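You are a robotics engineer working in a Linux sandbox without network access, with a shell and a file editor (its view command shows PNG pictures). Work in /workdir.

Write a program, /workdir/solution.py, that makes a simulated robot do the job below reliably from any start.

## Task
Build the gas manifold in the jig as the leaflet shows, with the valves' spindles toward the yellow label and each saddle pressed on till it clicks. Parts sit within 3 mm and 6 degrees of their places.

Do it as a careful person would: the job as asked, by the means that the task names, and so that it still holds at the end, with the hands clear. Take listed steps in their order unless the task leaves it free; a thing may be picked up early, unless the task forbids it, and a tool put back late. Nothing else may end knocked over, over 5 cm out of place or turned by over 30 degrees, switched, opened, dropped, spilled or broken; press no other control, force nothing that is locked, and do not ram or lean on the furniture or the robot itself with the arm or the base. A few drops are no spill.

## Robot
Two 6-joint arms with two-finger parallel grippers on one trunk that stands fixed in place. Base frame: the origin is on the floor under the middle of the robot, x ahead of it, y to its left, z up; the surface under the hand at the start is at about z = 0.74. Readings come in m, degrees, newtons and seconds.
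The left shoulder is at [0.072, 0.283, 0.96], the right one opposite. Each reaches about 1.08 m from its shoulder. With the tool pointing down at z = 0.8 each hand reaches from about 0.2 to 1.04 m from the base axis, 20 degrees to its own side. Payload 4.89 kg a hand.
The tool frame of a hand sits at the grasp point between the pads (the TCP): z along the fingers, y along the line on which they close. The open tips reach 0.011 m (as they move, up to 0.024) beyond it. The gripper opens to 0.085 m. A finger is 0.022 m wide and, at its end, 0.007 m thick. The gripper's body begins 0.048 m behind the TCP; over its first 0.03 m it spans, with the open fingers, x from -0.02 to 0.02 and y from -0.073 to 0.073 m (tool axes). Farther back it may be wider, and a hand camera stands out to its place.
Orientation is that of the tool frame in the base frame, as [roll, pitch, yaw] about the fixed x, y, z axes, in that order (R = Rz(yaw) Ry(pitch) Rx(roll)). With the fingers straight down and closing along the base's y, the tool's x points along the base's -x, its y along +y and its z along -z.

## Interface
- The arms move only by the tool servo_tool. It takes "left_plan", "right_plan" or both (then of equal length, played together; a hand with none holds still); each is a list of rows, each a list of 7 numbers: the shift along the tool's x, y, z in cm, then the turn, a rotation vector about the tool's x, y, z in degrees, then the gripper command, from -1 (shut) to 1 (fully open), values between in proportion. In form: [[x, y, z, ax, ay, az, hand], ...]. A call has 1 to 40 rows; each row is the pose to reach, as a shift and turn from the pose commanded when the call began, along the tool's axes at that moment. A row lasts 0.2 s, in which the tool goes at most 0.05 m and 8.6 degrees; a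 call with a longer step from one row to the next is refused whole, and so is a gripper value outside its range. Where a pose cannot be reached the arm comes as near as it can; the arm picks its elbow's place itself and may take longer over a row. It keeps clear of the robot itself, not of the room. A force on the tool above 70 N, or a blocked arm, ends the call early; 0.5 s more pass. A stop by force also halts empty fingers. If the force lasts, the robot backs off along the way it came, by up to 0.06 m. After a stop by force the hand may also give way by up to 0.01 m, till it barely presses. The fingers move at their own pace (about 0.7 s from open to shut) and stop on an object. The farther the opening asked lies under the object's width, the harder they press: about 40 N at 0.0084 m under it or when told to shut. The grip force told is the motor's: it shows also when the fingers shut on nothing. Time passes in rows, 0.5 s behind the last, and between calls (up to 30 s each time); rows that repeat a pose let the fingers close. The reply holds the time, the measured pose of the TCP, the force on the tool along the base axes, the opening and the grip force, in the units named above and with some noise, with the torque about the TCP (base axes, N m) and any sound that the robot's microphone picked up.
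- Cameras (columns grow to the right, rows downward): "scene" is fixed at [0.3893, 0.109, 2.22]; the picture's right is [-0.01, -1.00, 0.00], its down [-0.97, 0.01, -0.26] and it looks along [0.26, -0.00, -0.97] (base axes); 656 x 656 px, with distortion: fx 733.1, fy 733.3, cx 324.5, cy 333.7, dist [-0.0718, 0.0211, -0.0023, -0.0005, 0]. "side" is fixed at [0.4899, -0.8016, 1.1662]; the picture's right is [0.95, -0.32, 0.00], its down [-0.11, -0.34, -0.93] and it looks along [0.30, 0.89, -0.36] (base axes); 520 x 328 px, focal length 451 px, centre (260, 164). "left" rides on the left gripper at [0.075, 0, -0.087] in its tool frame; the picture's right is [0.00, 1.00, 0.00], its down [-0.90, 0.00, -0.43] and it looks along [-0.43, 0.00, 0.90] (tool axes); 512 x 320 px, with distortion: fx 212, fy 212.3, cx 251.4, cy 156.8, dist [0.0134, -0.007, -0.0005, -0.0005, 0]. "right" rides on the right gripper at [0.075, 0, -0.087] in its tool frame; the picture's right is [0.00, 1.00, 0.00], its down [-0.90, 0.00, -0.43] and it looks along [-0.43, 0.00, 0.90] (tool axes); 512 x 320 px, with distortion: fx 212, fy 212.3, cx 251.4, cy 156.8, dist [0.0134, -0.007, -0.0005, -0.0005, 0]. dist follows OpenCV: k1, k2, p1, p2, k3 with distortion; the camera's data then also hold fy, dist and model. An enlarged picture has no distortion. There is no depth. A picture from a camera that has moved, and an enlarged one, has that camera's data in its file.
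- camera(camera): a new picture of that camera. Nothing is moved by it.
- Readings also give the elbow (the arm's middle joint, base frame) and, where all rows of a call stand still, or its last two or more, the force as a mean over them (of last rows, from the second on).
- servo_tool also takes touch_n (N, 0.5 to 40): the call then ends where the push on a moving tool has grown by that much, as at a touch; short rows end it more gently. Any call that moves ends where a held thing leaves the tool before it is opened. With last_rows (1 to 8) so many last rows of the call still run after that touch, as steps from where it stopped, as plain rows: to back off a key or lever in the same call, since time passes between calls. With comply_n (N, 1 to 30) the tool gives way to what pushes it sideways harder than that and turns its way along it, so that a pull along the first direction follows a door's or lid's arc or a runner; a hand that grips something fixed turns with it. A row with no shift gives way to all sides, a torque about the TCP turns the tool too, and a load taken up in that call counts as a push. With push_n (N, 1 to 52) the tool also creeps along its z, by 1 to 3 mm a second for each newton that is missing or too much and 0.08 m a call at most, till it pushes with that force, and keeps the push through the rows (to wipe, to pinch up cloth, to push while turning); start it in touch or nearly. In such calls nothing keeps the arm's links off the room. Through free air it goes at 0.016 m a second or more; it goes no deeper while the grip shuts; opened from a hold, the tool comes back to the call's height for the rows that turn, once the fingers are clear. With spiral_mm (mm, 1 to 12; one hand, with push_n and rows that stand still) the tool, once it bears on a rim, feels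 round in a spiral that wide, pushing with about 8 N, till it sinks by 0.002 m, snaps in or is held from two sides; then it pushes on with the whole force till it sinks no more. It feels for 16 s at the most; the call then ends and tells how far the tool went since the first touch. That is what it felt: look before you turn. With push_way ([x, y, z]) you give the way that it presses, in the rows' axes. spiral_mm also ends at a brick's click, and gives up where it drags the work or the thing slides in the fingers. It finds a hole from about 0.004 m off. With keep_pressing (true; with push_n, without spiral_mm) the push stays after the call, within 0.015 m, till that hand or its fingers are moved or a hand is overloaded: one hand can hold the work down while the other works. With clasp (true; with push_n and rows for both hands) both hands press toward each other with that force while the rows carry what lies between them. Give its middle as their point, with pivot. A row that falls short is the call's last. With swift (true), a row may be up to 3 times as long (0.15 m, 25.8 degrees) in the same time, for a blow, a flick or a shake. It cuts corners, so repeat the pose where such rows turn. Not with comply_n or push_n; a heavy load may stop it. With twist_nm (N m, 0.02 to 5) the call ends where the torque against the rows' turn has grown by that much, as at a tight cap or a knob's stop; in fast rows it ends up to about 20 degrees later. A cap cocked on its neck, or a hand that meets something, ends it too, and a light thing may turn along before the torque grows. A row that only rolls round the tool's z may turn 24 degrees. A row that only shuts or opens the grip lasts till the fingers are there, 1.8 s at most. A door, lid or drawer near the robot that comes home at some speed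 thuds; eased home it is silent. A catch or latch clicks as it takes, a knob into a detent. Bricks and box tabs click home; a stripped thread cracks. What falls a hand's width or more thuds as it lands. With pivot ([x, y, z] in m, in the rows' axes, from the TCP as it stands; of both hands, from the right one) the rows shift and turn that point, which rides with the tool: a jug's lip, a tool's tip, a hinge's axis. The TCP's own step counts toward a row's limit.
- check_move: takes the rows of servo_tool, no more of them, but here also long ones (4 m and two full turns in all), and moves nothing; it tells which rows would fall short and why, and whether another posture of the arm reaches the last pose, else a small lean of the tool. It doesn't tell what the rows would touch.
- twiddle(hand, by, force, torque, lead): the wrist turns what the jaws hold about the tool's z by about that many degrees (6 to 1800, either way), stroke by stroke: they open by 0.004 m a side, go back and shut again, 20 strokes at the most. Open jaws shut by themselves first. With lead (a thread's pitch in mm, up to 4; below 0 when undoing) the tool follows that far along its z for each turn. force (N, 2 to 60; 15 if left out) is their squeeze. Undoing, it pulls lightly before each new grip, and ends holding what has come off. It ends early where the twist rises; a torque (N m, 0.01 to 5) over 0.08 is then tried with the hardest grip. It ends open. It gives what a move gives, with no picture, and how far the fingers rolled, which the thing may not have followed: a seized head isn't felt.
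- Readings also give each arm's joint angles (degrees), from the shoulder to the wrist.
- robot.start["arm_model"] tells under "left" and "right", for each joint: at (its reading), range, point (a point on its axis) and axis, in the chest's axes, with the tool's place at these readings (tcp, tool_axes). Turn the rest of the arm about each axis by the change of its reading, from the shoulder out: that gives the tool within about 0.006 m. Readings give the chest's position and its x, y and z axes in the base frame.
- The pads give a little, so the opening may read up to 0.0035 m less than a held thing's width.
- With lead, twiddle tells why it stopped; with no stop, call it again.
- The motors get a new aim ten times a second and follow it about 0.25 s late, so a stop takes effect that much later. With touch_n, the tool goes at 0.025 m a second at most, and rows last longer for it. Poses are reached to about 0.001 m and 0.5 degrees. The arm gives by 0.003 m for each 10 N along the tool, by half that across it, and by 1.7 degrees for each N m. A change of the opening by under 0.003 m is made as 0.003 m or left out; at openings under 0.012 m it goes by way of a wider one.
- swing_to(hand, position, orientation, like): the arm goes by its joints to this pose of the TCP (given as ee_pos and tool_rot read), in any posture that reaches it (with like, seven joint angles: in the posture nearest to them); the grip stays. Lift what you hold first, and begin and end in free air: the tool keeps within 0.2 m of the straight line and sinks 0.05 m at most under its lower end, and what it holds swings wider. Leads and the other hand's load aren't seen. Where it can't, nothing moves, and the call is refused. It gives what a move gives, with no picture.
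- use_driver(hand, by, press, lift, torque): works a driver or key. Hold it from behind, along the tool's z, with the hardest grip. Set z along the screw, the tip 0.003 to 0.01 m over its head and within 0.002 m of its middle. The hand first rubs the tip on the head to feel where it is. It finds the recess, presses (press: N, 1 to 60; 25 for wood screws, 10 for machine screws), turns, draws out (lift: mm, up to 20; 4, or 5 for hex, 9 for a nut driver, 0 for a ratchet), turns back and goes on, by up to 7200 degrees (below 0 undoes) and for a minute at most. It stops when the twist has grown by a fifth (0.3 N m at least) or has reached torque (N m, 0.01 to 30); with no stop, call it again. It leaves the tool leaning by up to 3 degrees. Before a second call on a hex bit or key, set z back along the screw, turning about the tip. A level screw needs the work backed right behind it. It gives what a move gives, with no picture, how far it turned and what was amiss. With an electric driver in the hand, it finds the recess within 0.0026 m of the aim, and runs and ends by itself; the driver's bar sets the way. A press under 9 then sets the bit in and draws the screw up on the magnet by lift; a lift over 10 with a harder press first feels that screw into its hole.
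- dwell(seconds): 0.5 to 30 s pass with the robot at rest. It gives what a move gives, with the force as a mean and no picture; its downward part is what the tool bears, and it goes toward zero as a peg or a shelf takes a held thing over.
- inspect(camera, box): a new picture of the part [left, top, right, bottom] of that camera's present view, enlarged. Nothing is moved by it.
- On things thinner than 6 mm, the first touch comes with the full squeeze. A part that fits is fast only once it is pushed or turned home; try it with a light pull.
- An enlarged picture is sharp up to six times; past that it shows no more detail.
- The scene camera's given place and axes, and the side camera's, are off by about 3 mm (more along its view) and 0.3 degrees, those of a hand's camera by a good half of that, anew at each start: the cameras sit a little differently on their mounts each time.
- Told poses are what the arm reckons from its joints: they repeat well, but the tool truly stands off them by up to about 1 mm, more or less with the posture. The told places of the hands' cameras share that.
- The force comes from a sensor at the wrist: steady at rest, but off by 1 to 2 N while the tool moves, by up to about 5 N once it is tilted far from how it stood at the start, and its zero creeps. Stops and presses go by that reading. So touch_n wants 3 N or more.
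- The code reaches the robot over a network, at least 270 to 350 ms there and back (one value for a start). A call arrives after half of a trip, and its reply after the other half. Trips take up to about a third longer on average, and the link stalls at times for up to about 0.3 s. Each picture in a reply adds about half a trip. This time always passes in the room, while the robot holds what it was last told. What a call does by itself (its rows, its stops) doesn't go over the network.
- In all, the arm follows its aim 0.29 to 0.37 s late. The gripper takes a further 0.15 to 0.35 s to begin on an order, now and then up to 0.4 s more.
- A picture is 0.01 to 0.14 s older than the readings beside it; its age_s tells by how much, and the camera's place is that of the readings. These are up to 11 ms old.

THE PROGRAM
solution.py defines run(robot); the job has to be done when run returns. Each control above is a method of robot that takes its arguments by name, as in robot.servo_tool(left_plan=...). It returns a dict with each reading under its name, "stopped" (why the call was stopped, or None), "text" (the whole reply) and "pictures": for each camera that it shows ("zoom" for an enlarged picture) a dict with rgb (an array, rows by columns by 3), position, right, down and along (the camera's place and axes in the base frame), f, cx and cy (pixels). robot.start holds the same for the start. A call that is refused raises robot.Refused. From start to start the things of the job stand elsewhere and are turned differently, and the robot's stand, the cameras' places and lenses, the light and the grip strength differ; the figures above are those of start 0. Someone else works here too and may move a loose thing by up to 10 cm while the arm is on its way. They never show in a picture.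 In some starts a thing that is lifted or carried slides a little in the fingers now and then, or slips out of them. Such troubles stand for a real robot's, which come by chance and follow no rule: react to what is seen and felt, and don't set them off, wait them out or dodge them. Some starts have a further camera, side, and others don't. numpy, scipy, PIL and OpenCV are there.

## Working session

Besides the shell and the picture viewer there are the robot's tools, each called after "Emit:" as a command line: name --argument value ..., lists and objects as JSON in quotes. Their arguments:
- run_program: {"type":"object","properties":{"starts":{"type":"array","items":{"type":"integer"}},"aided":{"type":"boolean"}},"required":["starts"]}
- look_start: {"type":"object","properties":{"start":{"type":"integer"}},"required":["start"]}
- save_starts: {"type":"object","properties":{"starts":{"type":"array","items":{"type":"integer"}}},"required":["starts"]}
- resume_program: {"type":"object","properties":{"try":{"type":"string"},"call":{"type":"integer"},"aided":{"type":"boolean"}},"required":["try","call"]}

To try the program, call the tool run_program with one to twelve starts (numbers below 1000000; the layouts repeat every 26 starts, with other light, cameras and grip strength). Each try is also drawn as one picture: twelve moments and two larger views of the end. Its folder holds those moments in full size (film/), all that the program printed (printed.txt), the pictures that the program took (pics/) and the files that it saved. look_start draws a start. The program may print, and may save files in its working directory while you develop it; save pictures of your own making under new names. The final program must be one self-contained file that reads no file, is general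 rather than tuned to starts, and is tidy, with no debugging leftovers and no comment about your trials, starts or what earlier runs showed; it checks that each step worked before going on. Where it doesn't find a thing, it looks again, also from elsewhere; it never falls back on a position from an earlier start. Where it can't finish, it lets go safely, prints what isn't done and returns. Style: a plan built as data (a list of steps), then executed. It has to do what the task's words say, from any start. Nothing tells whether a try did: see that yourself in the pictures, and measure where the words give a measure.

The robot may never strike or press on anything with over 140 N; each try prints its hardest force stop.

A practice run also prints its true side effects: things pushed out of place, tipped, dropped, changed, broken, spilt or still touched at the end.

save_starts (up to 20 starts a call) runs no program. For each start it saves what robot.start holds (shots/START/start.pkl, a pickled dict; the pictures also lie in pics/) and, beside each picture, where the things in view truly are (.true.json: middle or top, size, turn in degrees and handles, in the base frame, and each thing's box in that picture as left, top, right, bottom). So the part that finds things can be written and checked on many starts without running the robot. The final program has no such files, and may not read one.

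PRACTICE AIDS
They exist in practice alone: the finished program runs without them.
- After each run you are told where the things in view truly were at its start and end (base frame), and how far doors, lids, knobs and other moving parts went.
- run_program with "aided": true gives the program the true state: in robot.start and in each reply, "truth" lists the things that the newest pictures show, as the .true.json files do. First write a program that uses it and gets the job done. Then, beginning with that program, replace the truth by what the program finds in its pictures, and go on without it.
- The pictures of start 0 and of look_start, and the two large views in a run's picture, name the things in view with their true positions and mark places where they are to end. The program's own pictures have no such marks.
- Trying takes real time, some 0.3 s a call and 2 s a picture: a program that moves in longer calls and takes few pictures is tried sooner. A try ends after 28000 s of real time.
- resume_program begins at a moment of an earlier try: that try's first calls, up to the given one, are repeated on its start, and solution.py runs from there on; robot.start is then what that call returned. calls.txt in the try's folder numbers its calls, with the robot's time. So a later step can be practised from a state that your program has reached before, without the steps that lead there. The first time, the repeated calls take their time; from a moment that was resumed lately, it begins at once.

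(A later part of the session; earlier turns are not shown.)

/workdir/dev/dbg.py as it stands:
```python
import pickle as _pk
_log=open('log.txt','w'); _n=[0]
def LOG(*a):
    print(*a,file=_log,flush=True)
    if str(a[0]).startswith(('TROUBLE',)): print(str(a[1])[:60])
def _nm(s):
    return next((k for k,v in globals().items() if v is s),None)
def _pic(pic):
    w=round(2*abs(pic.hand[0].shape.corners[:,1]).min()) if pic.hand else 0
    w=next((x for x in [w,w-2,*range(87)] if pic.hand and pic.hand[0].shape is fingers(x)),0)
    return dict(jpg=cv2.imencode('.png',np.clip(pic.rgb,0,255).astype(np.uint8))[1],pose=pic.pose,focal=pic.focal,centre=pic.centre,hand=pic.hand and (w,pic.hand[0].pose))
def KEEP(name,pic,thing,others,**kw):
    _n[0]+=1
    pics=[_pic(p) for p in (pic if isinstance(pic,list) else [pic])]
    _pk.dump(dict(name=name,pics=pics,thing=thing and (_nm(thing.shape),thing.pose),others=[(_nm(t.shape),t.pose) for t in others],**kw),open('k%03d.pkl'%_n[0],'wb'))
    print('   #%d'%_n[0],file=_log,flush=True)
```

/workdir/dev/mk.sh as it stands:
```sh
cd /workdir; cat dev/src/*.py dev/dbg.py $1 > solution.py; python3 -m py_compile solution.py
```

```bash
cd /workdir && cat dev/src/70_planner* dev/src/40_kinds*; cat dev/lg.sh dev/ed.py
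```

```text
# ---------------------------------------------------------------- planning

HOVER = 45.0
GAP = 12.0
CLUTTER_HEIGHT = 90.0
LEG_COST = 4.0
LEANS = np.array([turn(z=yaw) @ DOWN @ turn(y=lean) for yaw in range(0, 360, 30) for lean in range(-60, 61, 15)])

# One grip on a part, from start to end. A final leg ends at the goal, as this twin of it;
# after one that isn't steady the part may topple.
Leg = namedtuple("Leg", "cost side grip width start end twin final steady", defaults=(None, None, False, True))


def way_in(tool):
    """The line, as near to upright as the pads allow, on which the open hand comes and goes."""
    return unit(UP - tool[:3, 1] * tool[2, 1])


class Relief:
    """How high the bench is at each place, grown by the margins that fingers, hand and arm need."""

    def __init__(self, bench, without=None, built=True):
        heights = np.float32(BENCH_Z + CLUTTER_HEIGHT * (bench.clutter & ~bench.bare))
        for thing in bench.things:
            if thing is not without and (built or not thing.built):
                points = apply(thing.pose, thing.shape.skin(1.0 if thing.shape.radius < 60 else 2.0))
                np.maximum.at(heights, cells(points), np.float32(points[:, 2]))
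        if without is not None:
            points = apply(without.pose, without.shape.skin(0.7))
            under = cells(points)
            heights[under] = np.where(abs(heights[under] - points[:, 2].min()) < 2.5, BENCH_Z, heights[under])
        self.tight, self.roomy, self.wide = (cv2.dilate(heights, disc(margin)) for margin in (2, 5, 9))
        self.far = cv2.dilate(heights, np.ones((101, 101), np.uint8))
        self.free = bench.top & (self.roomy < BENCH_Z + 0.5) & cv2.dilate(np.uint8(bench.bare), disc(15)).astype(bool)
        if bench.jig:
            self.free[cells(bench.pipe_shadow(20))] = False
        if without is not None:
            self.free[cells(apply(without.pose, without.shape.skin(1.0)))] |= without.pose[2, 3] < BENCH_Z + 40

    @staticmethod
    def room(heights, poses, points):
        """For each pose, how far the lowest of the points that it carries is above the heights."""
        rooms = [np.zeros(0)]
        for start in range(0, len(poses), 400):
            carried = apply(np.float32(poses[start:start + 400]), np.float32(points))
            rooms.append((carried[..., 2] - heights[cells(carried)]).min(1))
        return np.concatenate(rooms)

    def arm_room(self, links):
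        return (links[..., 2] - self.far[cells(links)]).min(1) - 62

    def hand_costs(self, tools, width, gap):
        """What it costs to have the hand, open or shut on that width, at each of these poses."""
        widths = round(width), round(width + gap)
        tips = np.concatenate([fingers(opening).corners for opening in widths])
        costs = np.full(len(tools), np.inf)
        index = np.flatnonzero(self.room(self.tight, tools, tips) > 0.9)
        body = self.room(self.wide, tools[index], hand_body(widths[1]).skin(14))
        index, body = index[body > 4], body[body > 4]
        skin = np.concatenate([tips, *(fingers(opening).skin(5) for opening in widths)])
        tight, roomy = (self.room(heights, tools[index], skin) for heights in (self.tight, self.roomy))
        costs[index] = np.where(tight > 0.9, ramp(tight, 2.5, 0.9) + 0.7 * ramp(roomy, 0.9, -3) + ramp(body, 14, 4), np.inf)
        return costs

    def tool_costs(self, tools, widths, gap=GAP):
        """What it costs the left and the right arm to work at each of these tool poses."""
        costs = np.full((2, len(tools)), np.inf)
        index = np.flatnonzero(tools[:, 2, 2] < -0.48)
        near = tools[index]
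        tilt = np.degrees(np.arccos(np.clip(-near[:, 2, 2], -1, 1)))
        style = 0.8 * (tilt / 45) ** 2 + 3 * abs(near[:, 2, 1]) + ramp(near[:, 2, 0], 0.2, -0.8)
        for row, side in enumerate(SIDES):
            joints, links = posture(side, near)
            room = np.minimum(joint_room(joints), joint_room(posture(side, shift(z=HOVER) @ near)[0]))
            clear = self.arm_room(links)
            costs[row, index] = np.where((room > 0) & (clear > 0), style + ramp(room, 14, 0) + ramp(clear, 20, 0), np.inf)
        for width in np.unique(widths):
            index = np.flatnonzero((widths == width) & (costs.min(0) < np.inf))
            costs[:, index] += self.hand_costs(tools[index], width, gap)
        return costs

    def grip_costs(self, kind, pose, grips, widths):
        """For each arm and grip on a part at a pose: the cost, and the twin of the pose that gives it."""
        tools = (pose @ np.array(kind.twins))[:, None] @ grips
        costs = self.tool_costs(tools.reshape(-1, 4, 4), np.tile(widths, len(tools)))
        costs = costs.reshape(2, len(tools), -1)
        return costs.min(1), costs.argmin(1)

    def stops(self, kind, start, goal):
        """Free places on the bench, the handiest first, each with its cost and the poses that the part can take."""
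        room = cv2.distanceTransform(np.pad(np.uint8(self.free), 1), cv2.DIST_L2, 5)[1:-1:10, 1:-1:10]
        places = np.stack(np.indices(room.shape), -1) * 10 + BENCH_AREA[0]
        reach = np.minimum(*(np.linalg.norm(places - shoulder(side)[:2], axis=2) for side in BOTH))
        detour = sum(np.linalg.norm(places - pose[:2, 3], axis=2) for pose in (start, goal))
        costs = np.where(room > 42, detour / 500 + 2 * ramp(room, 90, 42) + 4 * ramp(reach, 820, 1020), np.inf)
        yaws = [0] if kind.yaw_step == 360 else range(0, 360, 30)
        while costs.min() < np.inf:
            best = np.unravel_index(costs.argmin(), costs.shape)
            poses = [shift(*places[best], BENCH_Z) @ turn(z=yaw) @ rest
                     for _, rest in kind.steady for yaw in yaws]
            yield places[best], costs[best], [pose for pose in poses if self.free[cells(apply(pose, kind.shape.skin(5)))].all()]
            costs[np.linalg.norm(places - places[best], axis=2) < 90] = np.inf

    def path(self, side, start, end, opening, load=np.zeros((0, 3))):
        """Rows from one pose in free air to another, over everything between; load: points in the hand."""
        opening = round(opening)
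        points = np.concatenate([fingers(opening).skin(5), hand_body(opening).skin(14), load])
        for rise in (0, 25, 50, 80, 120, 160, 210, 260):
            height = max(start[2, 3], end[2, 3]) + rise
            for ends in ([(start, end)] if rise == 0 else []) + [[raised(side, pose, height) for pose in (start, end)]]:
                rows = swing(side, *ends)
                joints = posture(side, np.array([ends[0], *rows]))[0]
                shares = np.linspace(0, len(rows), 5 * len(rows) + 1)
                tools = tool_poses(side, np.stack([np.interp(shares, range(len(joints)), q) for q in joints.T], 1))
                if self.room(self.wide, tools, points).min() > 14 and self.arm_room(posture(side, tools)[1]).min() > 0:
                    return ([*straight(start, ends[0]), ends[0]] * (ends[0] is not start) + rows
                            + [ends[1], *straight(ends[1], end)] * (ends[1] is not end))
        raise Trouble("no free way for the arm")


def raised(side, pose, height):
    """The pose at a greater height, drawn toward the shoulder as far as the arm needs."""
    if height - pose[2, 3] < 1:
        return pose
    inward = unit((shoulder(side) - pose[:3, 3]) * [1, 1, 0])
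    for pull in range(0, 200, 10):
        higher = shift(*pull * inward + (height - pose[2, 3]) * UP) @ pose
        if posture(side, higher[None])[0][0, 2] > 8:
            break
    return higher


def tolls_for(shunned, tools):
    """Each arm's extra cost for tool poses like those, given with their side, at which it has failed before."""
    tolls = np.zeros((2, len(tools)))
    for side, tool in shunned:
        tolls[SIDES.index(side)] += 3 * ((np.linalg.norm(tools[:, :3, 3] - tool[:3, 3], axis=1) < 30)
                                         & ((tools[:, :3, :3] * tool[:3, :3]).sum((1, 2)) > 2.9))
    return tolls


class Planner:
    """Finds the first leg of the cheapest way to bring a part to a goal.
    Unless direct, that leg ends at a stop on the bench."""

    def __init__(self, bench, thing, goal, shunned, direct):
        self.thing, self.kind, self.relief, self.direct = thing, thing.kind, Relief(bench, thing), direct
        self.stops = self.relief.stops(self.kind, thing.pose, goal)
        self.places, self.ends, self.tolls = [], [goal], [0.0]
        self.grips = grips = self.kind.grips()
        self.take, twins = self.relief.grip_costs(self.kind, thing.pose, grips.poses, grips.widths)
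        self.put = self.relief.grip_costs(self.kind, goal, grips.poses, grips.widths)[0]
        self.starts = thing.pose @ np.array(self.kind.twins)[twins]
        self.take += [tolls_for(shunned, self.starts[row] @ grips.poses)[row] for row in range(len(SIDES))]

    def add_stops(self, count):
        for _, (place, toll, poses) in zip(range(count), self.stops):
            self.places.append(place)
            self.ends += poses
            self.tolls += [toll] * len(poses)

    def promising(self):
        """Of each family of grips, those that are best for taking, for putting, and for both."""
        chosen = set()
        for costs in np.concatenate([self.take, self.put, self.take + self.put]) + self.grips.costs:
            order = np.argsort(costs)[:np.isfinite(costs).sum()]
            chosen.update(order[np.unique(self.grips.families[order], return_index=True)[1]])
        return np.array(sorted(chosen), int)

    def first_leg(self, thorough=False):
        """The first of up to three legs by way of the stops added so far, or None."""
        if self.take.min() == np.inf:
            return None
        chosen = self.promising()
        if thorough:
            chosen = np.union1d(chosen, np.arange(0, len(self.grips.costs), 3))
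        poses, widths, own, _ = (field[chosen] for field in self.grips)
        costs = np.array([self.put[:, chosen]]
                         + [self.relief.grip_costs(self.kind, end, poses, widths)[0] for end in self.ends[1:]])
        to_go = np.array([0.0] + [np.inf] * (len(costs) - 1))
        for _ in range(2):
            held = (costs + to_go[:, None, None]).min(0) + own
            to_go[1:] = LEG_COST + np.array(self.tolls[1:]) + (costs[1:] + held).min((1, 2), initial=np.inf)
        to_go[0] = 0 if self.direct else np.inf
        totals = self.take[:, chosen] + own + costs + to_go[:, None, None]
        if totals.min() == np.inf:
            return None
        end, row, grip = np.unravel_index(totals.argmin(), totals.shape)
        leg = Leg(totals.min(), SIDES[row], poses[grip], widths[grip], self.starts[row, chosen[grip]])
        return self.ending(leg, end)[1]

    def ending(self, leg, end):
        """The cost of ending a leg at one of the ends, and that leg."""
        costs, twins = self.relief.grip_costs(self.kind, self.ends[end], leg.grip[None], [leg.width])
        row = SIDES.index(leg.side)
        twin = self.kind.twins[twins[row, 0]]
        return costs[row, 0] + self.tolls[end], leg._replace(end=self.ends[end] @ twin, twin=twin, final=end == 0)

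    def into_the_open(self):
        """A leg that lets the part go at a free place, as near to a steady pose as the hand can turn it."""
        steady = np.array([(rest @ twin)[2, :3] for _, rest in self.kind.steady for twin in self.kind.twins])
        legs = []
        for index in self.promising():
            grip, width, own, _ = (field[index] for field in self.grips)
            points = np.concatenate([apply(inv(grip), self.kind.shape.corners), fingers(round(width + GAP)).corners])
            heights = BENCH_Z + 2 - apply(LEANS, points)[..., 2].min(1)
            for row, place in itertools.product(np.flatnonzero(self.take[:, index] < np.inf), self.places[:2]):
                tools = np.array([shift(*place, height) for height in heights]) @ LEANS
                ends = tools @ inv(grip)
                costs = (self.relief.tool_costs(tools, np.full(len(tools), width))[row] + self.take[row, index]
                         + own / 2 + 12 * (1 - (ends[:, 2, :3] @ steady.T).max(1)))
                legs.append(Leg(costs.min(), SIDES[row], grip, width, self.starts[row, index],
                                ends[costs.argmin()], steady=False))
        return min((leg for leg in legs if leg.cost < np.inf), key=lambda leg: leg.cost, default=None)

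    def set_down(self, leg):
        """The leg, ended at a stop on the bench instead; None if there is none."""
        self.add_stops(5)
        cost, leg = min((self.ending(leg, end) for end in range(1, len(self.ends))),
                        key=lambda pair: pair[0], default=(np.inf, None))
        return leg if cost < np.inf else None


def plan_leg(bench, things, goal, shunned, direct):
    """Of these parts, the planner and the first leg of the one that is best brought to the goal;
    None if the hand can get at none of them."""
    planners = [Planner(bench, thing, goal, shunned, direct) for thing in things]
    for stops, thorough in ((0, False), (4, False), (4, True)):
        options = []
        for planner in planners:
            planner.add_stops(stops)
            leg = planner.first_leg(thorough)
            if leg:
                options.append((planner, leg))
                if stops:
                    break
        if options:
            planner, leg = min(options, key=lambda option: option[1].cost)
            if not stops and leg.cost > LEG_COST + 4:
                planner.add_stops(4)
                leg = planner.first_leg()
            return planner, leg
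    for planner in planners:
        if leg := planner.into_the_open():
            return planner, leg
    return None


class Nudger:
    """Finds a level stroke with shut fingers that pushes a part toward the open, under the pipe if need be."""

    def __init__(self, bench, thing):
        self.whole, self.relief = Relief(bench), Relief(bench, thing)
        self.skin, self.middle = apply(thing.pose, thing.shape.skin(1.5)), thing.middle
        self.ground = Relief(bench, thing, built=False).tight
        self.roof = np.full(GRID, np.inf, np.float32)
        for other in bench.things:
            if other.built:
                points = np.float32(apply(other.pose, other.shape.skin(1.0)))
                np.minimum.at(self.roof, cells(points), points[:, 2])
        self.roof = cv2.erode(self.roof, disc(2))
        self.crowding = cv2.GaussianBlur(ramp(self.relief.tight, BENCH_Z, BENCH_Z + 40) + ~bench.top, (0, 0), 14)

    def blocked(self, pose, points):
        """Which of the points are neither over everything nor under an overhang."""
        points = apply(pose, points)
        z, at = points[..., 2], cells(points)
        return (z < self.relief.tight[at] + 0.9) & ((z < self.ground[at] + 0.9) | (z > self.roof[at] - 1.5))

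    def starts(self, way):
        """Tool poses with the fingers a little behind the part."""
        aside = np.cross(UP, way)
        skin = self.skin[abs((self.skin - self.middle) @ aside) < 15]
        low, high = skin[:, 2].min(), skin[:, 2].max()
        for tool in LEANS:
            tips = apply(tool, fingers(0).skin(3))
            for height in np.arange(low + 2, high - 1.5, 7):
                front = tips[tips[:, 2] < tips[:, 2].min() + high + 1 - height]
                back = (front @ way).max() - ((skin - self.middle) @ way).min() + 4
                place = self.middle - back * way - (front @ aside).mean() * aside
                for offset in (-8, 0, 8):
                    yield shift(*(place + offset * aside)[:2], height - tips[:, 2].min()) @ tool

    def stroke(self, shunned):
        """The side and the first and the last tool pose of the best stroke."""
        strokes = []
        touching = self.blocked(shift(z=1.5), self.skin)
        for way in np.array([level(angle) for angle in range(0, 360, 15)]):
            starts = np.array(list(self.starts(way)))
            costs = self.whole.tool_costs(starts, np.zeros(len(starts)), gap=0) / 4 + tolls_for(shunned, starts)
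            for length in range(4, 45, 4):
                if self.blocked(shift(*length * way + 1.5 * UP), self.skin[~touching]).mean() > 0.1:
                    break
                usable = np.flatnonzero(costs.min(0) < np.inf)
                ends = shift(*(length + 4) * way) @ starts[usable]
                costs[:, usable[self.blocked(ends, fingers(0).skin(3)).any(1)
                                | (self.relief.room(self.relief.wide, ends, hand_body(0).skin(14)) < 4)]] = np.inf
                row, index = np.unravel_index(costs.argmin(), costs.shape)
                cost = costs[row, index] + 10 * self.crowding[cells(self.middle + length * way)] - length / 40
                strokes.append((cost, SIDES[row], starts[index], shift(*(length + 4) * way) @ starts[index]))
        cost, *stroke = min(strokes, key=lambda stroke: stroke[0], default=[np.inf])
        if cost == np.inf:
            raise Trouble("the hand can't get at the part")
        return stroke



# ---------------------------------------------------------------- kinds of things

Hold = namedtuple("Hold", "axis centre width size cover cost")
Grips = namedtuple("Grips", "poses widths costs families")


def rest_poses(shape, balance, twins):
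    """The ways a shape can lie on the bench, steadiest first, each with the angle at which it tips."""
    rests = []
    for plane in np.unique(ConvexHull(shape.corners).equations.round(4), axis=0):
        lying = frame(Rotation.align_vectors([UP], [-plane[:3]])[0].as_matrix())
        lying = shift(*-apply(lying, shape.middle)[:2], -plane[3]) @ lying
        corners, centre = apply(lying, shape.corners), apply(lying, balance)
        foot = cv2.convexHull(corners[corners[:, 2] < 0.5, :2].astype(np.float32))
        margin = cv2.pointPolygonTest(foot, centre[:2].tolist(), True)
        rests.append((np.degrees(np.arctan2(margin, centre[2])), lying))
    kept = []
    for tipping, lying in sorted(rests, key=lambda rest: -rest[0]):
        if tipping > 10 and all((lying @ twin)[2, :3] @ other[2, :3] < 0.985 for twin in twins for _, other in kept):
            kept.append((tipping, lying))
    return kept


def grip_families(shape, hold):
    """For each way from which the hand can come to a hold: the tool poses, in the part's frame,
    whose pads meet its two faces and nothing else, and their costs."""
    skin = shape.skin(0.8) - hold.centre
    axis = unit(hold.axis)
    across = skin @ axis
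    flat = skin - np.outer(across, axis)
    distance = np.linalg.norm(flat, axis=1)
    faces = [flat[(distance < hold.size) & (abs(across * side - hold.width / 2) < 0.35)] for side in BOTH]
    jutting = flat[(abs(across) > hold.width / 2 + 0.8) & (distance < 70)][::2]
    first = unit(np.cross(axis, UP if abs(axis[2]) < 0.9 else [1, 0, 0]))
    for angle in np.radians(np.arange(0, 360, 15)):
        z = np.cos(angle) * first + np.sin(angle) * np.cross(axis, first)
        x = np.cross(axis, z)
        deepest = min(14, 78 + (flat @ z)[abs(flat @ x) < 95].min())
        family = []
        for aside in (-10, -8, -4, 0, 4, 8, 10):
            full = 0
            for depth in np.arange(-4.5, deepest):
                if ((abs(jutting @ x - aside) < 12) & (jutting @ z < depth + 1)).any() or full > 3:
                    break
                cover = min(((abs(face @ x - aside) < 10) & (face @ z < depth - 1)).mean() for face in faces)
                full += cover > 0.99
                if cover >= hold.cover:
                    family.append((hold.centre + aside * x + (depth - tip_depth(hold.width)) * z,
                                   hold.cost + 2 * (1 - cover) + abs(aside) / 16 - 0.08 * full))
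        for side in BOTH if family else ():
            yield [(frame(np.stack([side * x, side * axis, z], 1), origin), cost) for origin, cost in family]


class Kind:
    """What is known of one kind of thing.

    colours: its telltale ones. grain: the size of detail by which it is recognised.
    plain: how well it matches in plain view.
    yaw_step: how finely its turn is searched. usual: how it lies at the start.
    twins: turns that leave it the same. holds: pairs of faces to grip it by.
    squeeze: how far under its width the fingers are sent. lean: the best angle between its
    axis and the fingers, if there is one. wobble: how far it is expected to turn between them.
    slides: shifts along its x after which it may look much the same.
    """

    def __init__(self, name, shape, colours, grain, plain, yaw_step, usual=np.eye(4), twins=(np.eye(4),),
                 balance=None, holds=(), squeeze=10, lean=None, wobble=5, slides=(0,)):
        self.name, self.shape, self.colours = name, shape, colours
        self.grain, self.plain, self.yaw_step, self.slides = grain, plain, yaw_step, slides
        self.twins, self.holds, self.squeeze, self.lean, self.wobble = twins, holds, squeeze, lean, wobble
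        corners = apply(usual, shape.corners)
        self.usual = shift(*-apply(usual, shape.middle)[:2], -corners[:, 2].min()) @ usual
        self.rests = rest_poses(shape, np.array(balance, float), twins) if holds else []
        self.steady = [(tipping, rest) for tipping, rest in self.rests if tipping > 20]

    def tumbles(self):
        """Its resting poses and poses with every other side up, all about its middle."""
        heights = np.linspace(-0.99, 0.99, 100)
        ups = [np.sqrt(1 - z * z) * np.array(level(137.5 * n)) + z * UP for n, z in enumerate(heights)]
        kept = []
        for up in [rest[2, :3] for _, rest in self.rests] + ups:
            if all((np.array(self.twins)[:, :3, :3] @ up @ other).max() < 0.98 for other in kept) or self.yaw_step == 360:
                kept.append(up)
        return [frame(Rotation.align_vectors([UP], [up])[0].as_matrix()) @ shift(*-self.shape.middle) for up in kept]

    @lru_cache(None)
    def grips(self):
        found, known = [], np.zeros((0, 3, 3))
        for hold in self.holds:
            for family in grip_families(self.shape, hold):
                axes = family[0][0][:3, :3]
                if len(self.twins) == 1 or not (abs(known - axes).max((1, 2)) < 0.01).any():
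                    known = np.concatenate([known, np.array(self.twins)[:, :3, :3] @ axes])
                    toll = 0 if self.lean is None else abs(np.degrees(np.arccos(abs(axes[2, 2]))) - self.lean) / 12
                    found += [(pose, hold.width, cost + toll, len(known)) for pose, cost in family]
        return Grips(*(np.array(field) for field in zip(*found)))


def level(angle):
    return np.cos(np.radians(angle)), np.sin(np.radians(angle)), 0


JIG_KIND = Kind("jig", JIG, [BLUE], 2.0, 0.72, 3)
BOARD_KIND = Kind("seal board", BOARD, [PALE], 2.0, 0.85, 5)
LEAFLET_KIND = Kind("leaflet", LEAFLET, [PALE], 6.0, 0.8, 4)
VALVE_KIND = Kind(
    "valve", VALVE, [GOLD, PALE], 1.0, 0.5, 7.5, balance=(0, -1.5, 12),
    holds=[Hold((1, 0, 0), (0, 0, 13), 26, 14, 0.25, 0),
           Hold((0, 1, 0), (0, -11.05, 14), 69.3, 6, 0.7, 4),
           Hold((0, 1, 0), (0, 0, 10), 29.4, 17, 0.1, 4),
           Hold((0, 0, 1), (0, 0, 18), 36, 4, 0.9, 4),
           *(Hold(level(angle), (0, 0, 30), 8.06, 3.6, 0.55, 6) for angle in range(0, 180, 18))])
SEAL_KIND = Kind(
    "seal", SEAL, [RED], 0.7, 0.8, 360, balance=(0, 0, 2.5),
    twins=[side @ turn(z=angle) for side in (np.eye(4), shift(z=5) @ turn(x=180)) for angle in range(0, 360, 15)],
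    holds=[Hold((0, 1, 0), (0, 0, 2.5), 15.6, 4, 0.15, 0), Hold((0, 0, 1), (0, 0, 2.5), 5, 8, 0.4, 2)],
    squeeze=3.3, lean=30, wobble=1)
PIPE_KIND = Kind(
    "pipe", PIPE, [DARK], 2.0, 0.7, 2, balance=(55, 0, 14), slides=range(-30, 31, 6),
    holds=[Hold((0, np.cos(roll), np.sin(roll)), (x, 0, 11.1), 16.24, 10, 0.6, abs(x - 60) / 15 + 4 * abs(roll))
           for x in (0, 60, 75) for roll in np.radians([0, -36, 36, -54, 54])])
SADDLE_KIND = Kind(
    "saddle", SADDLE, [GOLD], 0.9, 0.7, 10, usual=turn(y=90), twins=[np.eye(4), turn(z=180)], balance=(0, 0, 17.5),
    holds=[Hold((0, 1, 0), (0, 0, 16), 25.6, 14, 0.13, 0),
           Hold((1, 0, 0), (0, 0, 19), 16, 14, 0.4, 4),
           Hold((0, 0.615, 0.789), (0, -2, 14.17), 35.9, 10, 0.3, 5)])


class Thing:
    def __init__(self, kind, pose):
        self.kind, self.shape, self.pose = kind, kind.shape, pose
        self.built = False
        self.seen_close = False

    @property
    def middle(self):
        return apply(self.pose, self.shape.middle)


# compact log: joins "#n" onto the line before
python3 - "$@" <<'P'
import sys,glob,re
s=open(glob.glob('/workdir/runs/'+sys.argv[1]+'/log.txt')[0]).read()
s=re.sub(r'\n +#',' #',s); s=re.sub(r' +',' ',s).replace('[ ','[').replace(' ]',']').replace('-0. ','0 ').replace('. ',' ').replace('.]',']')
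L=s.splitlines()
if len(sys.argv)<3 or sys.argv[2]!='all': L=[l for l in L if not l.startswith((' big',' small'))]
print('\n'.join(L))
P
import os
os.chdir('/workdir/dev/src')
def sub(f,a,b,n=1):
    import glob
    f=glob.glob(str(f)+'*')[0]; s=open(f).read(); assert a in s,(f,a); open(f,'w').write(s.replace(a,b) if n==0 else s.replace(a,b,n))
def cut(f,a,b,new):
    import glob
    f=glob.glob(str(f)+'*')[0]; s=open(f).read(); i=s.index(a); j=s.index(b,i) if b else len(s); open(f,'w').write(s[:i]+new+s[j:])
```

```bash
cd /workdir && sh dev/mk.sh && ls runs | tail -5 && cat dev/src/10_geometry.py | head -40
```

```text
020_start11
020_start2
020_start5
021_start5
022_start5
"""Builds the gas manifold: four valves, four seals, the pipe and four saddles.

Things are found by matching their shapes to pictures, moved by legs that a small
planner picks (with a stop on the bench where one grip won't do), and looked at again
before they count as done. Lengths are in mm and angles in degrees; a pose is a 4 x 4
matrix in the base frame.
"""
import itertools
from collections import Counter, namedtuple
from contextlib import suppress
from functools import lru_cache

import cv2
import numpy as np
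from scipy.ndimage import gaussian_filter1d, map_coordinates
from scipy.spatial import ConvexHull
from scipy.spatial.transform import Rotation

BENCH_Z = 740.0
BENCH_AREA = np.array([[540.0, -640.0], [1260.0, 760.0]])
UP = np.array([0.0, 0.0, 1.0])


class Trouble(Exception):
    """A step didn't go as planned; the bench has to be looked at again."""


# ---------------------------------------------------------------- geometry

inv = np.linalg.inv


def unit(v):
    v = np.asarray(v, float)
    return v / (np.linalg.norm(v, axis=-1, keepdims=True) + 1e-12)


def frame(axes=np.eye(3), origin=(0, 0, 0)):
    pose = np.eye(4)
    pose[:3, :3], pose[:3, 3] = axes, origin
```

Emit:
run_program --starts '[11,10,52,53,54,57]'

```text
start 11: the program ran to its end; ended at 891 s after 370 calls; force stops 0; side effects: none; picture: runs/023_start11/film.png
truly, at the start (base frame, m): short manifold pipe middle [0.732, 0.078, 0.769], turned 89.0 degrees; clip-on valve middle [1.014, 0.292, 0.758], turned 13.0 degrees; valve seal middle [0.904, -0.255, 0.762], turned -92.0 degrees; clip-on valve middle [1.025, 0.49, 0.758], turned 125.0 degrees; valve seal middle [0.903, -0.297, 0.762], turned -92.0 degrees; clip-on valve middle [0.9, 0.368, 0.758], turned 99.0 degrees; valve seal middle [0.902, -0.339, 0.762], turned -92.0 degrees; clip-on valve middle [0.815, 0.091, 0.758], turned 43.0 degrees; valve seal middle [0.901, -0.381, 0.762], turned -92.0 degrees; spring saddle middle [0.702, -0.418, 0.748], turned -151.0 degrees; spring saddle middle [0.976, -0.413, 0.748], turned 64.0 degrees; spring saddle middle [0.969, -0.03, 0.748], turned -86.0 degrees; spring saddle middle [0.815, -0.314, 0.748], turned -90.0 degrees
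truly, at the end (base frame, m): short manifold pipe middle [0.88, 0.005, 0.813], turned -90.0 degrees; clip-on valve middle [0.87, 0.012, 0.774], turned -90.0 degrees; valve seal middle [0.88, 0.087, 0.784], turned 36.0 degrees; clip-on valve middle [0.87, -0.063, 0.774], turned -90.0 degrees; valve seal middle [0.88, 0.162, 0.784], turned 23.0 degrees; clip-on valve middle [0.869, 0.087, 0.774], turned -90.0 degrees; valve seal middle [0.88, -0.064, 0.784], turned 59.0 degrees; clip-on valve middle [0.869, 0.162, 0.774], turned -90.0 degrees; valve seal middle [0.88, 0.012, 0.784], turned 41.0 degrees; spring saddle middle [0.88, 0.087, 0.791], turned -90.0 degrees; spring saddle middle [0.88, 0.162, 0.791], turned -90.0 degrees; spring saddle middle [0.881, -0.063, 0.791], turned 90.0 degrees; spring saddle middle [0.881, 0.012, 0.791], turned -90.0 degrees
valve 1 in its nest: the valve isn't where it was
valve 4 in its nest: stopped in row 1 (left hand): the held 
saddle 3 over its valve: stopped in row 4 (right hand): the

start 10: the program ran to its end; ended at 945 s after 388 calls; force stops 0; side effects: none; picture: runs/023_start10/film.png
truly, at the start (base frame, m): short manifold pipe middle [0.681, -0.136, 0.769], turned 78.0 degrees; clip-on valve middle [0.922, 0.538, 0.758], turned -9.0 degrees; valve seal middle [0.93, -0.24, 0.762], turned -118.0 degrees; clip-on valve middle [0.82, 0.368, 0.758], turned 143.0 degrees; valve seal middle [0.91, -0.277, 0.762], turned -118.0 degrees; clip-on valve middle [0.971, 0.257, 0.758], turned 105.0 degrees; valve seal middle [0.891, -0.313, 0.762], turned -118.0 degrees; clip-on valve middle [0.744, 0.197, 0.758], turned 109.0 degrees; valve seal middle [0.871, -0.35, 0.762], turned -118.0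 degrees; spring saddle middle [0.923, -0.088, 0.748], turned 9.0 degrees; spring saddle middle [0.818, -0.16, 0.748], turned -98.0 degrees; spring saddle middle [0.798, -0.266, 0.748], turned 152.0 degrees; spring saddle middle [0.946, -0.021, 0.748], turned -133.0 degrees; seal board middle [0.9, -0.295, 0.751], turned -118.0 degrees
truly, at the end (base frame, m): short manifold pipe middle [0.83, 0.055, 0.813], turned -90.0 degrees; clip-on valve middle [0.82, 0.063, 0.774], turned -90.0 degrees; valve seal middle [0.83, 0.213, 0.784], turned 22.0 degrees; clip-on valve middle [0.82, 0.137, 0.774], turned -90.0 degrees; valve seal middle [0.83, 0.137, 0.784], turned 48.0 degrees; clip-on valve middle [0.819, -0.013, 0.774], turned -91.0 degrees; valve seal middle [0.83, 0.063, 0.784], turned 32.0 degrees; clip-on valve middle [0.819, 0.213, 0.774], turned -89.0 degrees; valve seal middle [0.83, -0.013, 0.784], turned 169.0 degrees; spring saddle middle [0.83, -0.013, 0.791], turned 90.0 degrees; spring saddle middle [0.83, 0.213, 0.791], turned -90.0 degrees; spring saddle middle [0.831, 0.137, 0.791], turned 90.0 degrees; spring saddle middle [0.831, 0.063, 0.791], turned 90.0 degrees
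seal 3 on its spigot: stopped in row 2 (right hand): the hel
seal 4 on its spigot: the seal isn't where it was

start 52: the program ran to its end; ended at 747 s after 303 calls; force stops 0; side effects: none; picture: runs/023_start52/film.png
truly, at the start (base frame, m): short manifold pipe middle [0.698, 0.062, 0.769], turned 78.0 degrees; clip-on valve middle [1.059, 0.409, 0.758], turned -36.0 degrees; valve seal middle [0.943, -0.229, 0.762], turned -100.0 degrees; clip-on valve middle [0.727, 0.383, 0.758], turned 63.0 degrees; valve seal middle [0.936, -0.27, 0.762], turned -100.0 degrees; clip-on valve middle [0.891, 0.565, 0.758], turned -138.0 degrees; valve seal middle [0.929, -0.312, 0.762], turned -100.0 degrees; clip-on valve middle [0.897, 0.379, 0.758], turned 7.0 degrees; valve seal middle [0.921, -0.353, 0.762], turned -100.0 degrees; spring saddle middle [0.682, -0.208, 0.748], turned 107.0 degrees; spring saddle middle [0.951, 0.029, 0.748], turned 62.0 degrees; spring saddle middle [0.92, -0.028, 0.748], turned 4.0 degrees; spring saddle middle [0.935, -0.125, 0.748], turned 115.0 degrees
truly, at the end (base frame, m): short manifold pipe middle [0.83, 0.055, 0.813], turned -90.0 degrees; clip-on valve middle [0.82, -0.013, 0.774], turned -90.0 degrees; valve seal middle [0.83, 0.062, 0.784], turned 39.0 degrees; clip-on valve middle [0.82, 0.213, 0.774], turned -90.0 degrees; valve seal middle [0.83, 0.213, 0.784], turned 33.0 degrees; clip-on valve middle [0.82, 0.138, 0.774], turned -90.0 degrees; valve seal middle [0.831, 0.138, 0.784], turned -40.0 degrees; clip-on valve middle [0.819, 0.062, 0.774], turned -90.0 degrees; valve seal middle [0.83, -0.013, 0.784], turned 48.0 degrees; spring saddle middle [0.831, 0.213, 0.791],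 turned -90.0 degrees; spring saddle middle [0.831, 0.138, 0.791], turned -90.0 degrees; spring saddle middle [0.831, -0.013, 0.791], turned 90.0 degrees; spring saddle middle [0.83, 0.062, 0.791], turned 90.0 degrees

start 53: the program ran to its end; ended at 775 s after 325 calls; force stops 0; side effects: none; picture: runs/023_start53/film.png
truly, at the start (base frame, m): short manifold pipe middle [0.722, -0.045, 0.769], turned -90.0 degrees; clip-on valve middle [1.039, 0.305, 0.758], turned 139.0 degrees; valve seal middle [0.922, -0.248, 0.762], turned -84.0 degrees; clip-on valve middle [0.943, 0.233, 0.758], turned -178.0 degrees; valve seal middle [0.927, -0.29, 0.762], turned -84.0 degrees; clip-on valve middle [0.757, 0.41, 0.758], turned -48.0 degrees; valve seal middle [0.931, -0.332, 0.762], turned -84.0 degrees; clip-on valve middle [0.922, 0.099, 0.758], turned -24.0 degrees; valve seal middle [0.935, -0.374, 0.762], turned -84.0 degrees; spring saddle middle [0.806, -0.309, 0.748], turned -170.0 degrees; spring saddle middle [1.029, -0.294, 0.748], turned -91.0 degrees; spring saddle middle [0.745, -0.445, 0.748], turned 80.0 degrees; spring saddle middle [0.776, -0.372, 0.748], turned -138.0 degrees
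truly, at the end (base frame, m): short manifold pipe middle [0.83, -0.046, 0.813], turned -90.0 degrees; clip-on valve middle [0.82, -0.113, 0.774], turned -90.0 degrees; valve seal middle [0.83, 0.037, 0.784], turned 16.0 degrees; clip-on valve middle [0.819, 0.037, 0.774], turned -90.0 degrees; valve seal middle [0.83, -0.038, 0.784], turned 53.0 degrees; clip-on valve middle [0.82, 0.112, 0.774], turned -90.0 degrees; valve seal middle [0.831, -0.113, 0.784], turned 19.0 degrees; clip-on valve middle [0.819, -0.038, 0.774], turned -90.0 degrees; valve seal middle [0.83, 0.113, 0.784], turned 10.0 degrees; spring saddle middle [0.83, 0.037, 0.791], turned 90.0 degrees; spring saddle middle [0.83, -0.038, 0.791], turned -90.0 degrees; spring saddle middle [0.831, 0.112, 0.791], turned -90.0 degrees; spring saddle middle [0.831, -0.113, 0.791], turned 90.0 degrees
saddles out of the pipe's way: stopped in row 3 (right hand)

start 54: the program ran to its end; ended at 989 s after 420 calls; force stops 0; side effects: none; picture: runs/023_start54/film.png
truly, at the start (base frame, m): short manifold pipe middle [0.689, 0.205, 0.769], turned 97.0 degrees; clip-on valve middle [0.72, 0.542, 0.758], turned -35.0 degrees; valve seal middle [0.932, -0.228, 0.762], turned -72.0 degrees; clip-on valve middle [0.958, 0.327, 0.758], turned -35.0 degrees; valve seal middle [0.946, -0.267, 0.762], turned -72.0 degrees; clip-on valve middle [0.808, 0.448, 0.758], turned 70.0 degrees; valve seal middle [0.959, -0.307, 0.762], turned -72.0 degrees; clip-on valve middle [0.95, 0.22, 0.758], turned 143.0 degrees; valve seal middle [0.972, -0.347, 0.762], turned -72.0 degrees; spring saddle middle [0.822, -0.269, 0.748], turned 119.0 degrees; spring saddle middle [0.747,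 -0.095, 0.748], turned -47.0 degrees; spring saddle middle [0.736, -0.152, 0.748], turned 101.0 degrees; spring saddle middle [1.0, -0.042, 0.748], turned 17.0 degrees
truly, at the end (base frame, m): short manifold pipe middle [0.83, 0.055, 0.813], turned -90.0 degrees; clip-on valve middle [0.82, 0.137, 0.774], turned -90.0 degrees; valve seal middle [0.83, 0.212, 0.784], turned 79.0 degrees; clip-on valve middle [0.819, -0.012, 0.774], turned -90.0 degrees; valve seal middle [0.83, -0.012, 0.784], turned -94.0 degrees; clip-on valve middle [0.82, 0.212, 0.774], turned -89.0 degrees; valve seal middle [0.83, 0.137, 0.784], turned 67.0 degrees; clip-on valve middle [0.82, 0.063, 0.774], turned -90.0 degrees; valve seal middle [0.83, 0.063, 0.784], turned 91.0 degrees; spring saddle middle [0.831, 0.212, 0.791], turned -90.0 degrees; spring saddle middle [0.831, 0.137, 0.791], turned 90.0 degrees; spring saddle middle [0.831, 0.063, 0.791], turned -90.0 degrees; spring saddle middle [1.058, -0.031, 0.748], turned 165.0 degrees
saddle 2 over its valve: the saddle isn't where it was
saddle 4 over its valve: stopped in row 6 (right hand): the 
Stopped: stopped in row 6 (right hand): the held thing left the tool; the commanded pose is now the measured one. Not done: saddle 4 over its valve, saddle 4 pressed till it clicks.

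start 57: the program ran to its end; ended at 778 s after 331 calls; force stops 0; side effects: none; picture: runs/023_start57/film.png
truly, at the start (base frame, m): short manifold pipe middle [0.694, -0.14, 0.769], turned 93.0 degrees; clip-on valve middle [0.699, 0.196, 0.758], turned -128.0 degrees; valve seal middle [0.918, -0.156, 0.762], turned -86.0 degrees; clip-on valve middle [0.841, 0.324, 0.758], turned -100.0 degrees; valve seal middle [0.921, -0.198, 0.762], turned -86.0 degrees; clip-on valve middle [0.867, 0.416, 0.758], turned 45.0 degrees; valve seal middle [0.924, -0.24, 0.762], turned -86.0 degrees; clip-on valve middle [1.041, 0.293, 0.758], turned 147.0 degrees; valve seal middle [0.926, -0.281, 0.762], turned -86.0 degrees; spring saddle middle [0.894, -0.348, 0.748], turned -41.0 degrees; spring saddle middle [1.053, -0.392, 0.748], turned -155.0 degrees; spring saddle middle [0.768, -0.112, 0.748], turned -26.0 degrees; spring saddle middle [0.825, -0.275, 0.748], turned -68.0 degrees; seal board middle [0.922, -0.219, 0.751], turned -86.0 degrees
truly, at the end (base frame, m): short manifold pipe middle [0.83, 0.004, 0.813], turned -90.0 degrees; clip-on valve middle [0.82, 0.088, 0.774], turned -90.0 degrees; clip-on valve middle [0.82, 0.162, 0.774], turned -90.0 degrees; clip-on valve middle [0.819, 0.013, 0.774], turned -90.0 degrees; clip-on valve middle [0.819, -0.063, 0.774], turned -90.0 degrees; valve seal middle [0.83, 0.088, 0.784], turned 80.0 degrees; spring saddle middle [0.831, 0.162, 0.791], turned -90.0 degrees; spring saddle middle [0.83, -0.063, 0.791], turned 90.0 degrees; spring saddle middle [0.831, 0.088, 0.791], turned 90.0 degrees; spring saddle middle [0.83, 0.013, 0.791], turned -90.0 degrees
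```

```bash
cd /workdir && sh dev/lg.sh 023_start54 | tail -n 120
```

```text
 lowered True [0.4 -0.3 -0] [-0.1, 0.0, 0.6]
 look valve 0.86 [0.2 -0.7 0.1] [0.1 0.7 0.3] #5
LEG t 61.8 valve 2 in its nest L [726 552] w 26.0 c 1.7 tilt [0 0] 
 look valve 0.85 [0.6 -0.5 -0.3] [-0.1 0.1 0.9] #6
 shut 26.1 34.5 [0 -0.2 -0.3]
 hand 0.89 [-0.2 -0.1 0.6] [-0.1 0.1 0.2] 26.1 #7
 look jig 0.82 [0.2 -0.3 0.1] [0 0 0.1] #8
 lowered True [-0.2 0 0.3] [0.3, -0.4, 0.6]
 look valve 0.83 [0.1 0 0.4] [0.2 0.7 0.1] #9
LEG t 91.6 valve 3 in its nest L [944 211] w 26.0 c 2.2 tilt [0 0] 
 look valve 0.8 [-0.6 0.6 -0.3] [0.2 -0.1 -0.4] #10
 shut 26.1 35.6 [-0.3 0.2 -0.3]
 hand 0.91 [-0.4 -0.1 0.7] [0 0.1 0.3] 26.1 #11
 look jig 0.84 [-0.4 0.5 -0.3] [0 0 -0.1] #12
 lowered True [0.3 0.3 0.3] [-0.2, 0.0, 0.8]
 look valve 0.84 [0 0.3 0.2] [0.3 0.6 0.1] #13
LEG t 121.8 valve 4 in its nest L [964 337] w 26.0 c 2.2 tilt [0 0] 
 look valve 0.85 [0.5 0.4 -0.3] [-0.2 0.1 0.8] #14
 shut 26.1 35.2 [-0.1 0.1 -0.3]
 hand 0.88 [0.9 0 2.3] [0 -1.3 -0] 26.1 #15
 look jig 0.81 [0.2 0.2 0.2] [0 0 0] #16
 lowered False [0 -0.3 0.8] [-0.1, 0.2, 3.1]
 look valve 0.88 [0.4 -0.5 0.1] [0.2 0.5 -0.1] #17
LEG t 149.0 seal 1 on its spigot R [933 -227] w 15.6 c 2.4 tilt [30 30] 
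 look seal 0.9 [-0.6 0.2 0] [0 0 -1.1] #18
 shut 14.8 7.7 [-0.6 -0.2 -0.4]
 hand 0.86 [1.3 0 0.6] [-0.4 -0.6 -0.2] 14.8 #19
 look valve 0.92 [-0.1 -0.7 -0.1] [0 0 0.3] #20
 lowered False [-0.7 0.1 -1.6] [0.1, 0.8, -0.5]
 look seal 0.97 [-0.4 0 0.1] [-2.1 0.4 -0.2] #21
LEG t 195.9 seal 2 on its spigot R [959 -306] w 15.6 c 2.1 tilt [30 30] 
 look seal 0.89 [-1 -1.1 0] [0.1 0 -0.2] #22
 shut 12.8 1.4 [0.8 -0.1 -0.4]
 hand 0.62 [-0.1 -0.4 0.3] [0.1 -0.5 0.1] 13.3 #23
 look valve 0.91 [-0.6 -0.7 0] [-0.1 0 0.3] #24
 lowered False [0.2 -0.2 -1.5] [0.4, 0.4, -0.5]
 look seal 0.94 [0.4 0.2 0.1] [-3.8 -0.7 0] #25
LEG t 235.2 seal 3 on its spigot R [971 -347] w 15.6 c 2.2 tilt [30 30] 
 look seal 0.9 [1 0.1 0] [0.1 0 0.2] #26
 shut 14.8 7.6 [0.1 -0.2 0]
 hand 0.89 [0 -0.1 -0] [-0.2 -1 -0.2] 14.8 #27
 look valve 0.87 [-0.7 0.4 -0.1] [0 0 0.1] #28
 lowered False [-0.2 -0.7 -1.6] [0.4, 0.3, -0.7]
 look seal 0.92 [0.1 -0.8 0.1] [-0.9 -2.1 0] #29
LEG t 272.8 seal 4 on its spigot R [946 -267] w 15.6 c 2.2 tilt [30 30] 
 look seal 0.9 [-0.1 0.6 0] [0 0.1 0.5] #30
 shut 14.8 7.7 [0.3 -0.1 -0.2]
 hand 0.92 [0.1 -0.4 0.2] [-0.1 -0.9 -0] 14.8 #31
 look valve 0.87 [-0.2 0.7 0.2] [0.1 -0.1 0.4] #32
 lowered False [-0.5 -0.1 -1.2] [0.9, 0.4, 0.1]
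 look seal 0.94 [-0.4 0.3 0] [1.5 0.1 0] #33
LEG t 314.4 pipe on the valves L [694 160] w 16.24 c 0.1 tilt [0 0] 
 look pipe 0.98 [0.3 -0.3 -0.4] [0 0 0] #35
 shut 16.8 38.5 [-0.3 -0.3 -0.7]
 hand 0.97 [0.5 -0.2 1.5] [0 0.5 -0.1] 16.8 #36
 look jig 0.87 [-0.7 -0.3 0.2] [0 0 0] #37
 lowered False [0 -0.1 0.3] [0.1, -0.3, 2.1]
 look pipe 0.98 [-0.5 0 0.6] [-0.3 -0.1 -0.1] #38
LEG t 361.3 saddle 1 over its valve R [812 -257] w 25.6 c 5.2 tilt [-45 45] 
 look saddle 0.97 [-0.6 0.1 0.2] [0.1 0 0.5] #39
 shut 25.2 33.9 [-0.7 0 0.4]
 hand 0.95 [0.9 0 -0.1] [0.2 0.4 -0.3] 25.2 #40
 look jig 0.84 [0.6 0.2 -0] [0 0 -0] #41
 lowered False [-0.2 0 0.1] [-0.1, 0.5, 0.9]
 look saddle 0.91 [-0.1 0 0.4] [0.6 -0.1 0.1] #42
 lowered True [0.8 0.6 1.6] [0.2, -0.4, 0.7]
 !! ['heard: snap'] stopped in row 15 (left hand): the force on the tool changed by as much as was asked; the commanded pose now l
 press 22 0.5999999999999996 0.0
LEG t 431.8 saddle 2 over its valve L [759 -104] w 25.6 c 5.2 tilt [-45 45] 
 look saddle 0.16 [35.2 -3.7 -0.1] [0 0 -11.6] #43
 look saddle 0.07 [37.4 -18.4 0.4] [0 0 18.1] #44
TROUBLE saddle 2 over its valve: the saddle isn't where it was
LEG t 450.2 saddle 2 over its valve L [695 -107] w 25.6 c 5.2 tilt [-45 45] 
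 look saddle 0.93 [-0.2 -0.7 -0] [0 0 1] #46
 shut 25.2 32.4 [0.3 0.3 -0.1]
 hand 0.91 [-0.3 -0.2 0.1] [0.3 0.3 -0.2] 25.2 #47
 look jig 0.8 [0.3 -0.4 -0.1] [0 0 -0.1] #48
 lowered False [0.9 -0.6 0.1] [2.0, -0.9, 5.3]
 look saddle 0.95 [0.8 -0.9 0.2] [-0.1 0.1 -0.1] #49
 lowered True [0.1 -0.2 1.7] [0.2, 0.0, 0.9]
 !! ['heard: snap'] stopped in row 15 (left hand): the force on the tool changed by as much as was asked; the commanded pose now l
 press 22 0.40000000000000036 -0.0
LEG t 510.7 saddle 3 over its valve R [730 -137] w 25.6 c 5.2 tilt [-45 45] 
 look saddle 0.97 [0.6 0.2 0.1] [0 -0.1 0.1] #50
 shut 25.2 34.9 [-0.3 0 0.5]
 hand 0.94 [0.2 0.1 -0.1] [0.4 0.3 -0.1] 25.2 #51
 look jig 0.77 [-0.4 0.5 0] [0 0 0.1] #52
 lowered False [0.6 0.4 0] [-0.2, 0.3, 2.8]
 look saddle 0.89 [0.8 0.6 0.4] [0.5 -0.2 0.1] #53
 lowered True [-0.2 0.2 2.5] [-0.1, 0.0, 1.7]
 !! ['heard: snap'] None
 press 22 1.7999999999999998 15.0
LEG t 564.7 saddle 4 over its valve R [1014 -35] w 25.6 c 10.8 tilt [-30 60] [700 -130]
 look saddle 0.97 [0.1 0.2 0.1] [0 0 0.1] #54
 shut 25.5 33.2 [0 -0.7 -0.2]
 !! ['heard: thud'] stopped in row 6 (right hand): the held thing left the tool; the commanded pose is now the measured one
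 aside False 15.9 [983 -48 970]
TROUBLE saddle 4 over its valve: stopped in row 6 (right hand): the held thing left the tool; the commanded pose is now the measured one
NUDGE t 591.0 saddle [1053 -2 748] L [0.6 -0.4 -0.7] [-12 -46 0]
 pushed [-13.5 -46.6 0.4]
NUDGE t 633.0 saddle [1053 -33 748] R [0.4 0.2 -0.9] [6 6 0]
 pushed [5 5.3 -0.5]
NUDGE t 668.0 saddle [1054 -32 748] R [0.4 0.6 -0.7] [7 4 0]
 pushed [6.6 4.1 0.5]
NUDGE t 702.0 saddle [1054 -32 748] L [0.6 -0.4 -0.7] [6 -23 0]
 pushed [1.7 -11.5 0.8]
NUDGE t 739.3 saddle [1054 -34 748] R [0.4 0.2 -0.9] [4 7 0]
 pushed [3.7 7.7 -0.3]
NUDGE t 775.5 saddle [1055 -31 748] L [0.6 -0.4 -0.7] [7 4 0]
 pushed [7.1 3.5 0.2]
NUDGE t 812.1 saddle [1055 -31 748] R [0.4 0.7 -0.5] [8 -2 0]
 pushed [7.7 -2.1 0.1]
NUDGE t 846.2 saddle [1055 -31 748] L [0.6 -0.4 -0.7] [5 -19 0]
 pushed [1.9 -11.3 0.1]
NUDGE t 881.3 saddle [1055 -32 748] R [0.4 0.6 -0.7] [7 4 0]
 pushed [6.6 4.5 0.5]
NUDGE t 915.4 saddle [1056 -32 748] L [0.6 -0.4 -0.7] [7 4 0]
 pushed [7.3 4.2 -0.2]
NUDGE t 951.8 saddle [1056 -32 748] R [0.4 0.2 -0.9] [6 6 0]
 pushed [5.9 5.5 0.3]
```

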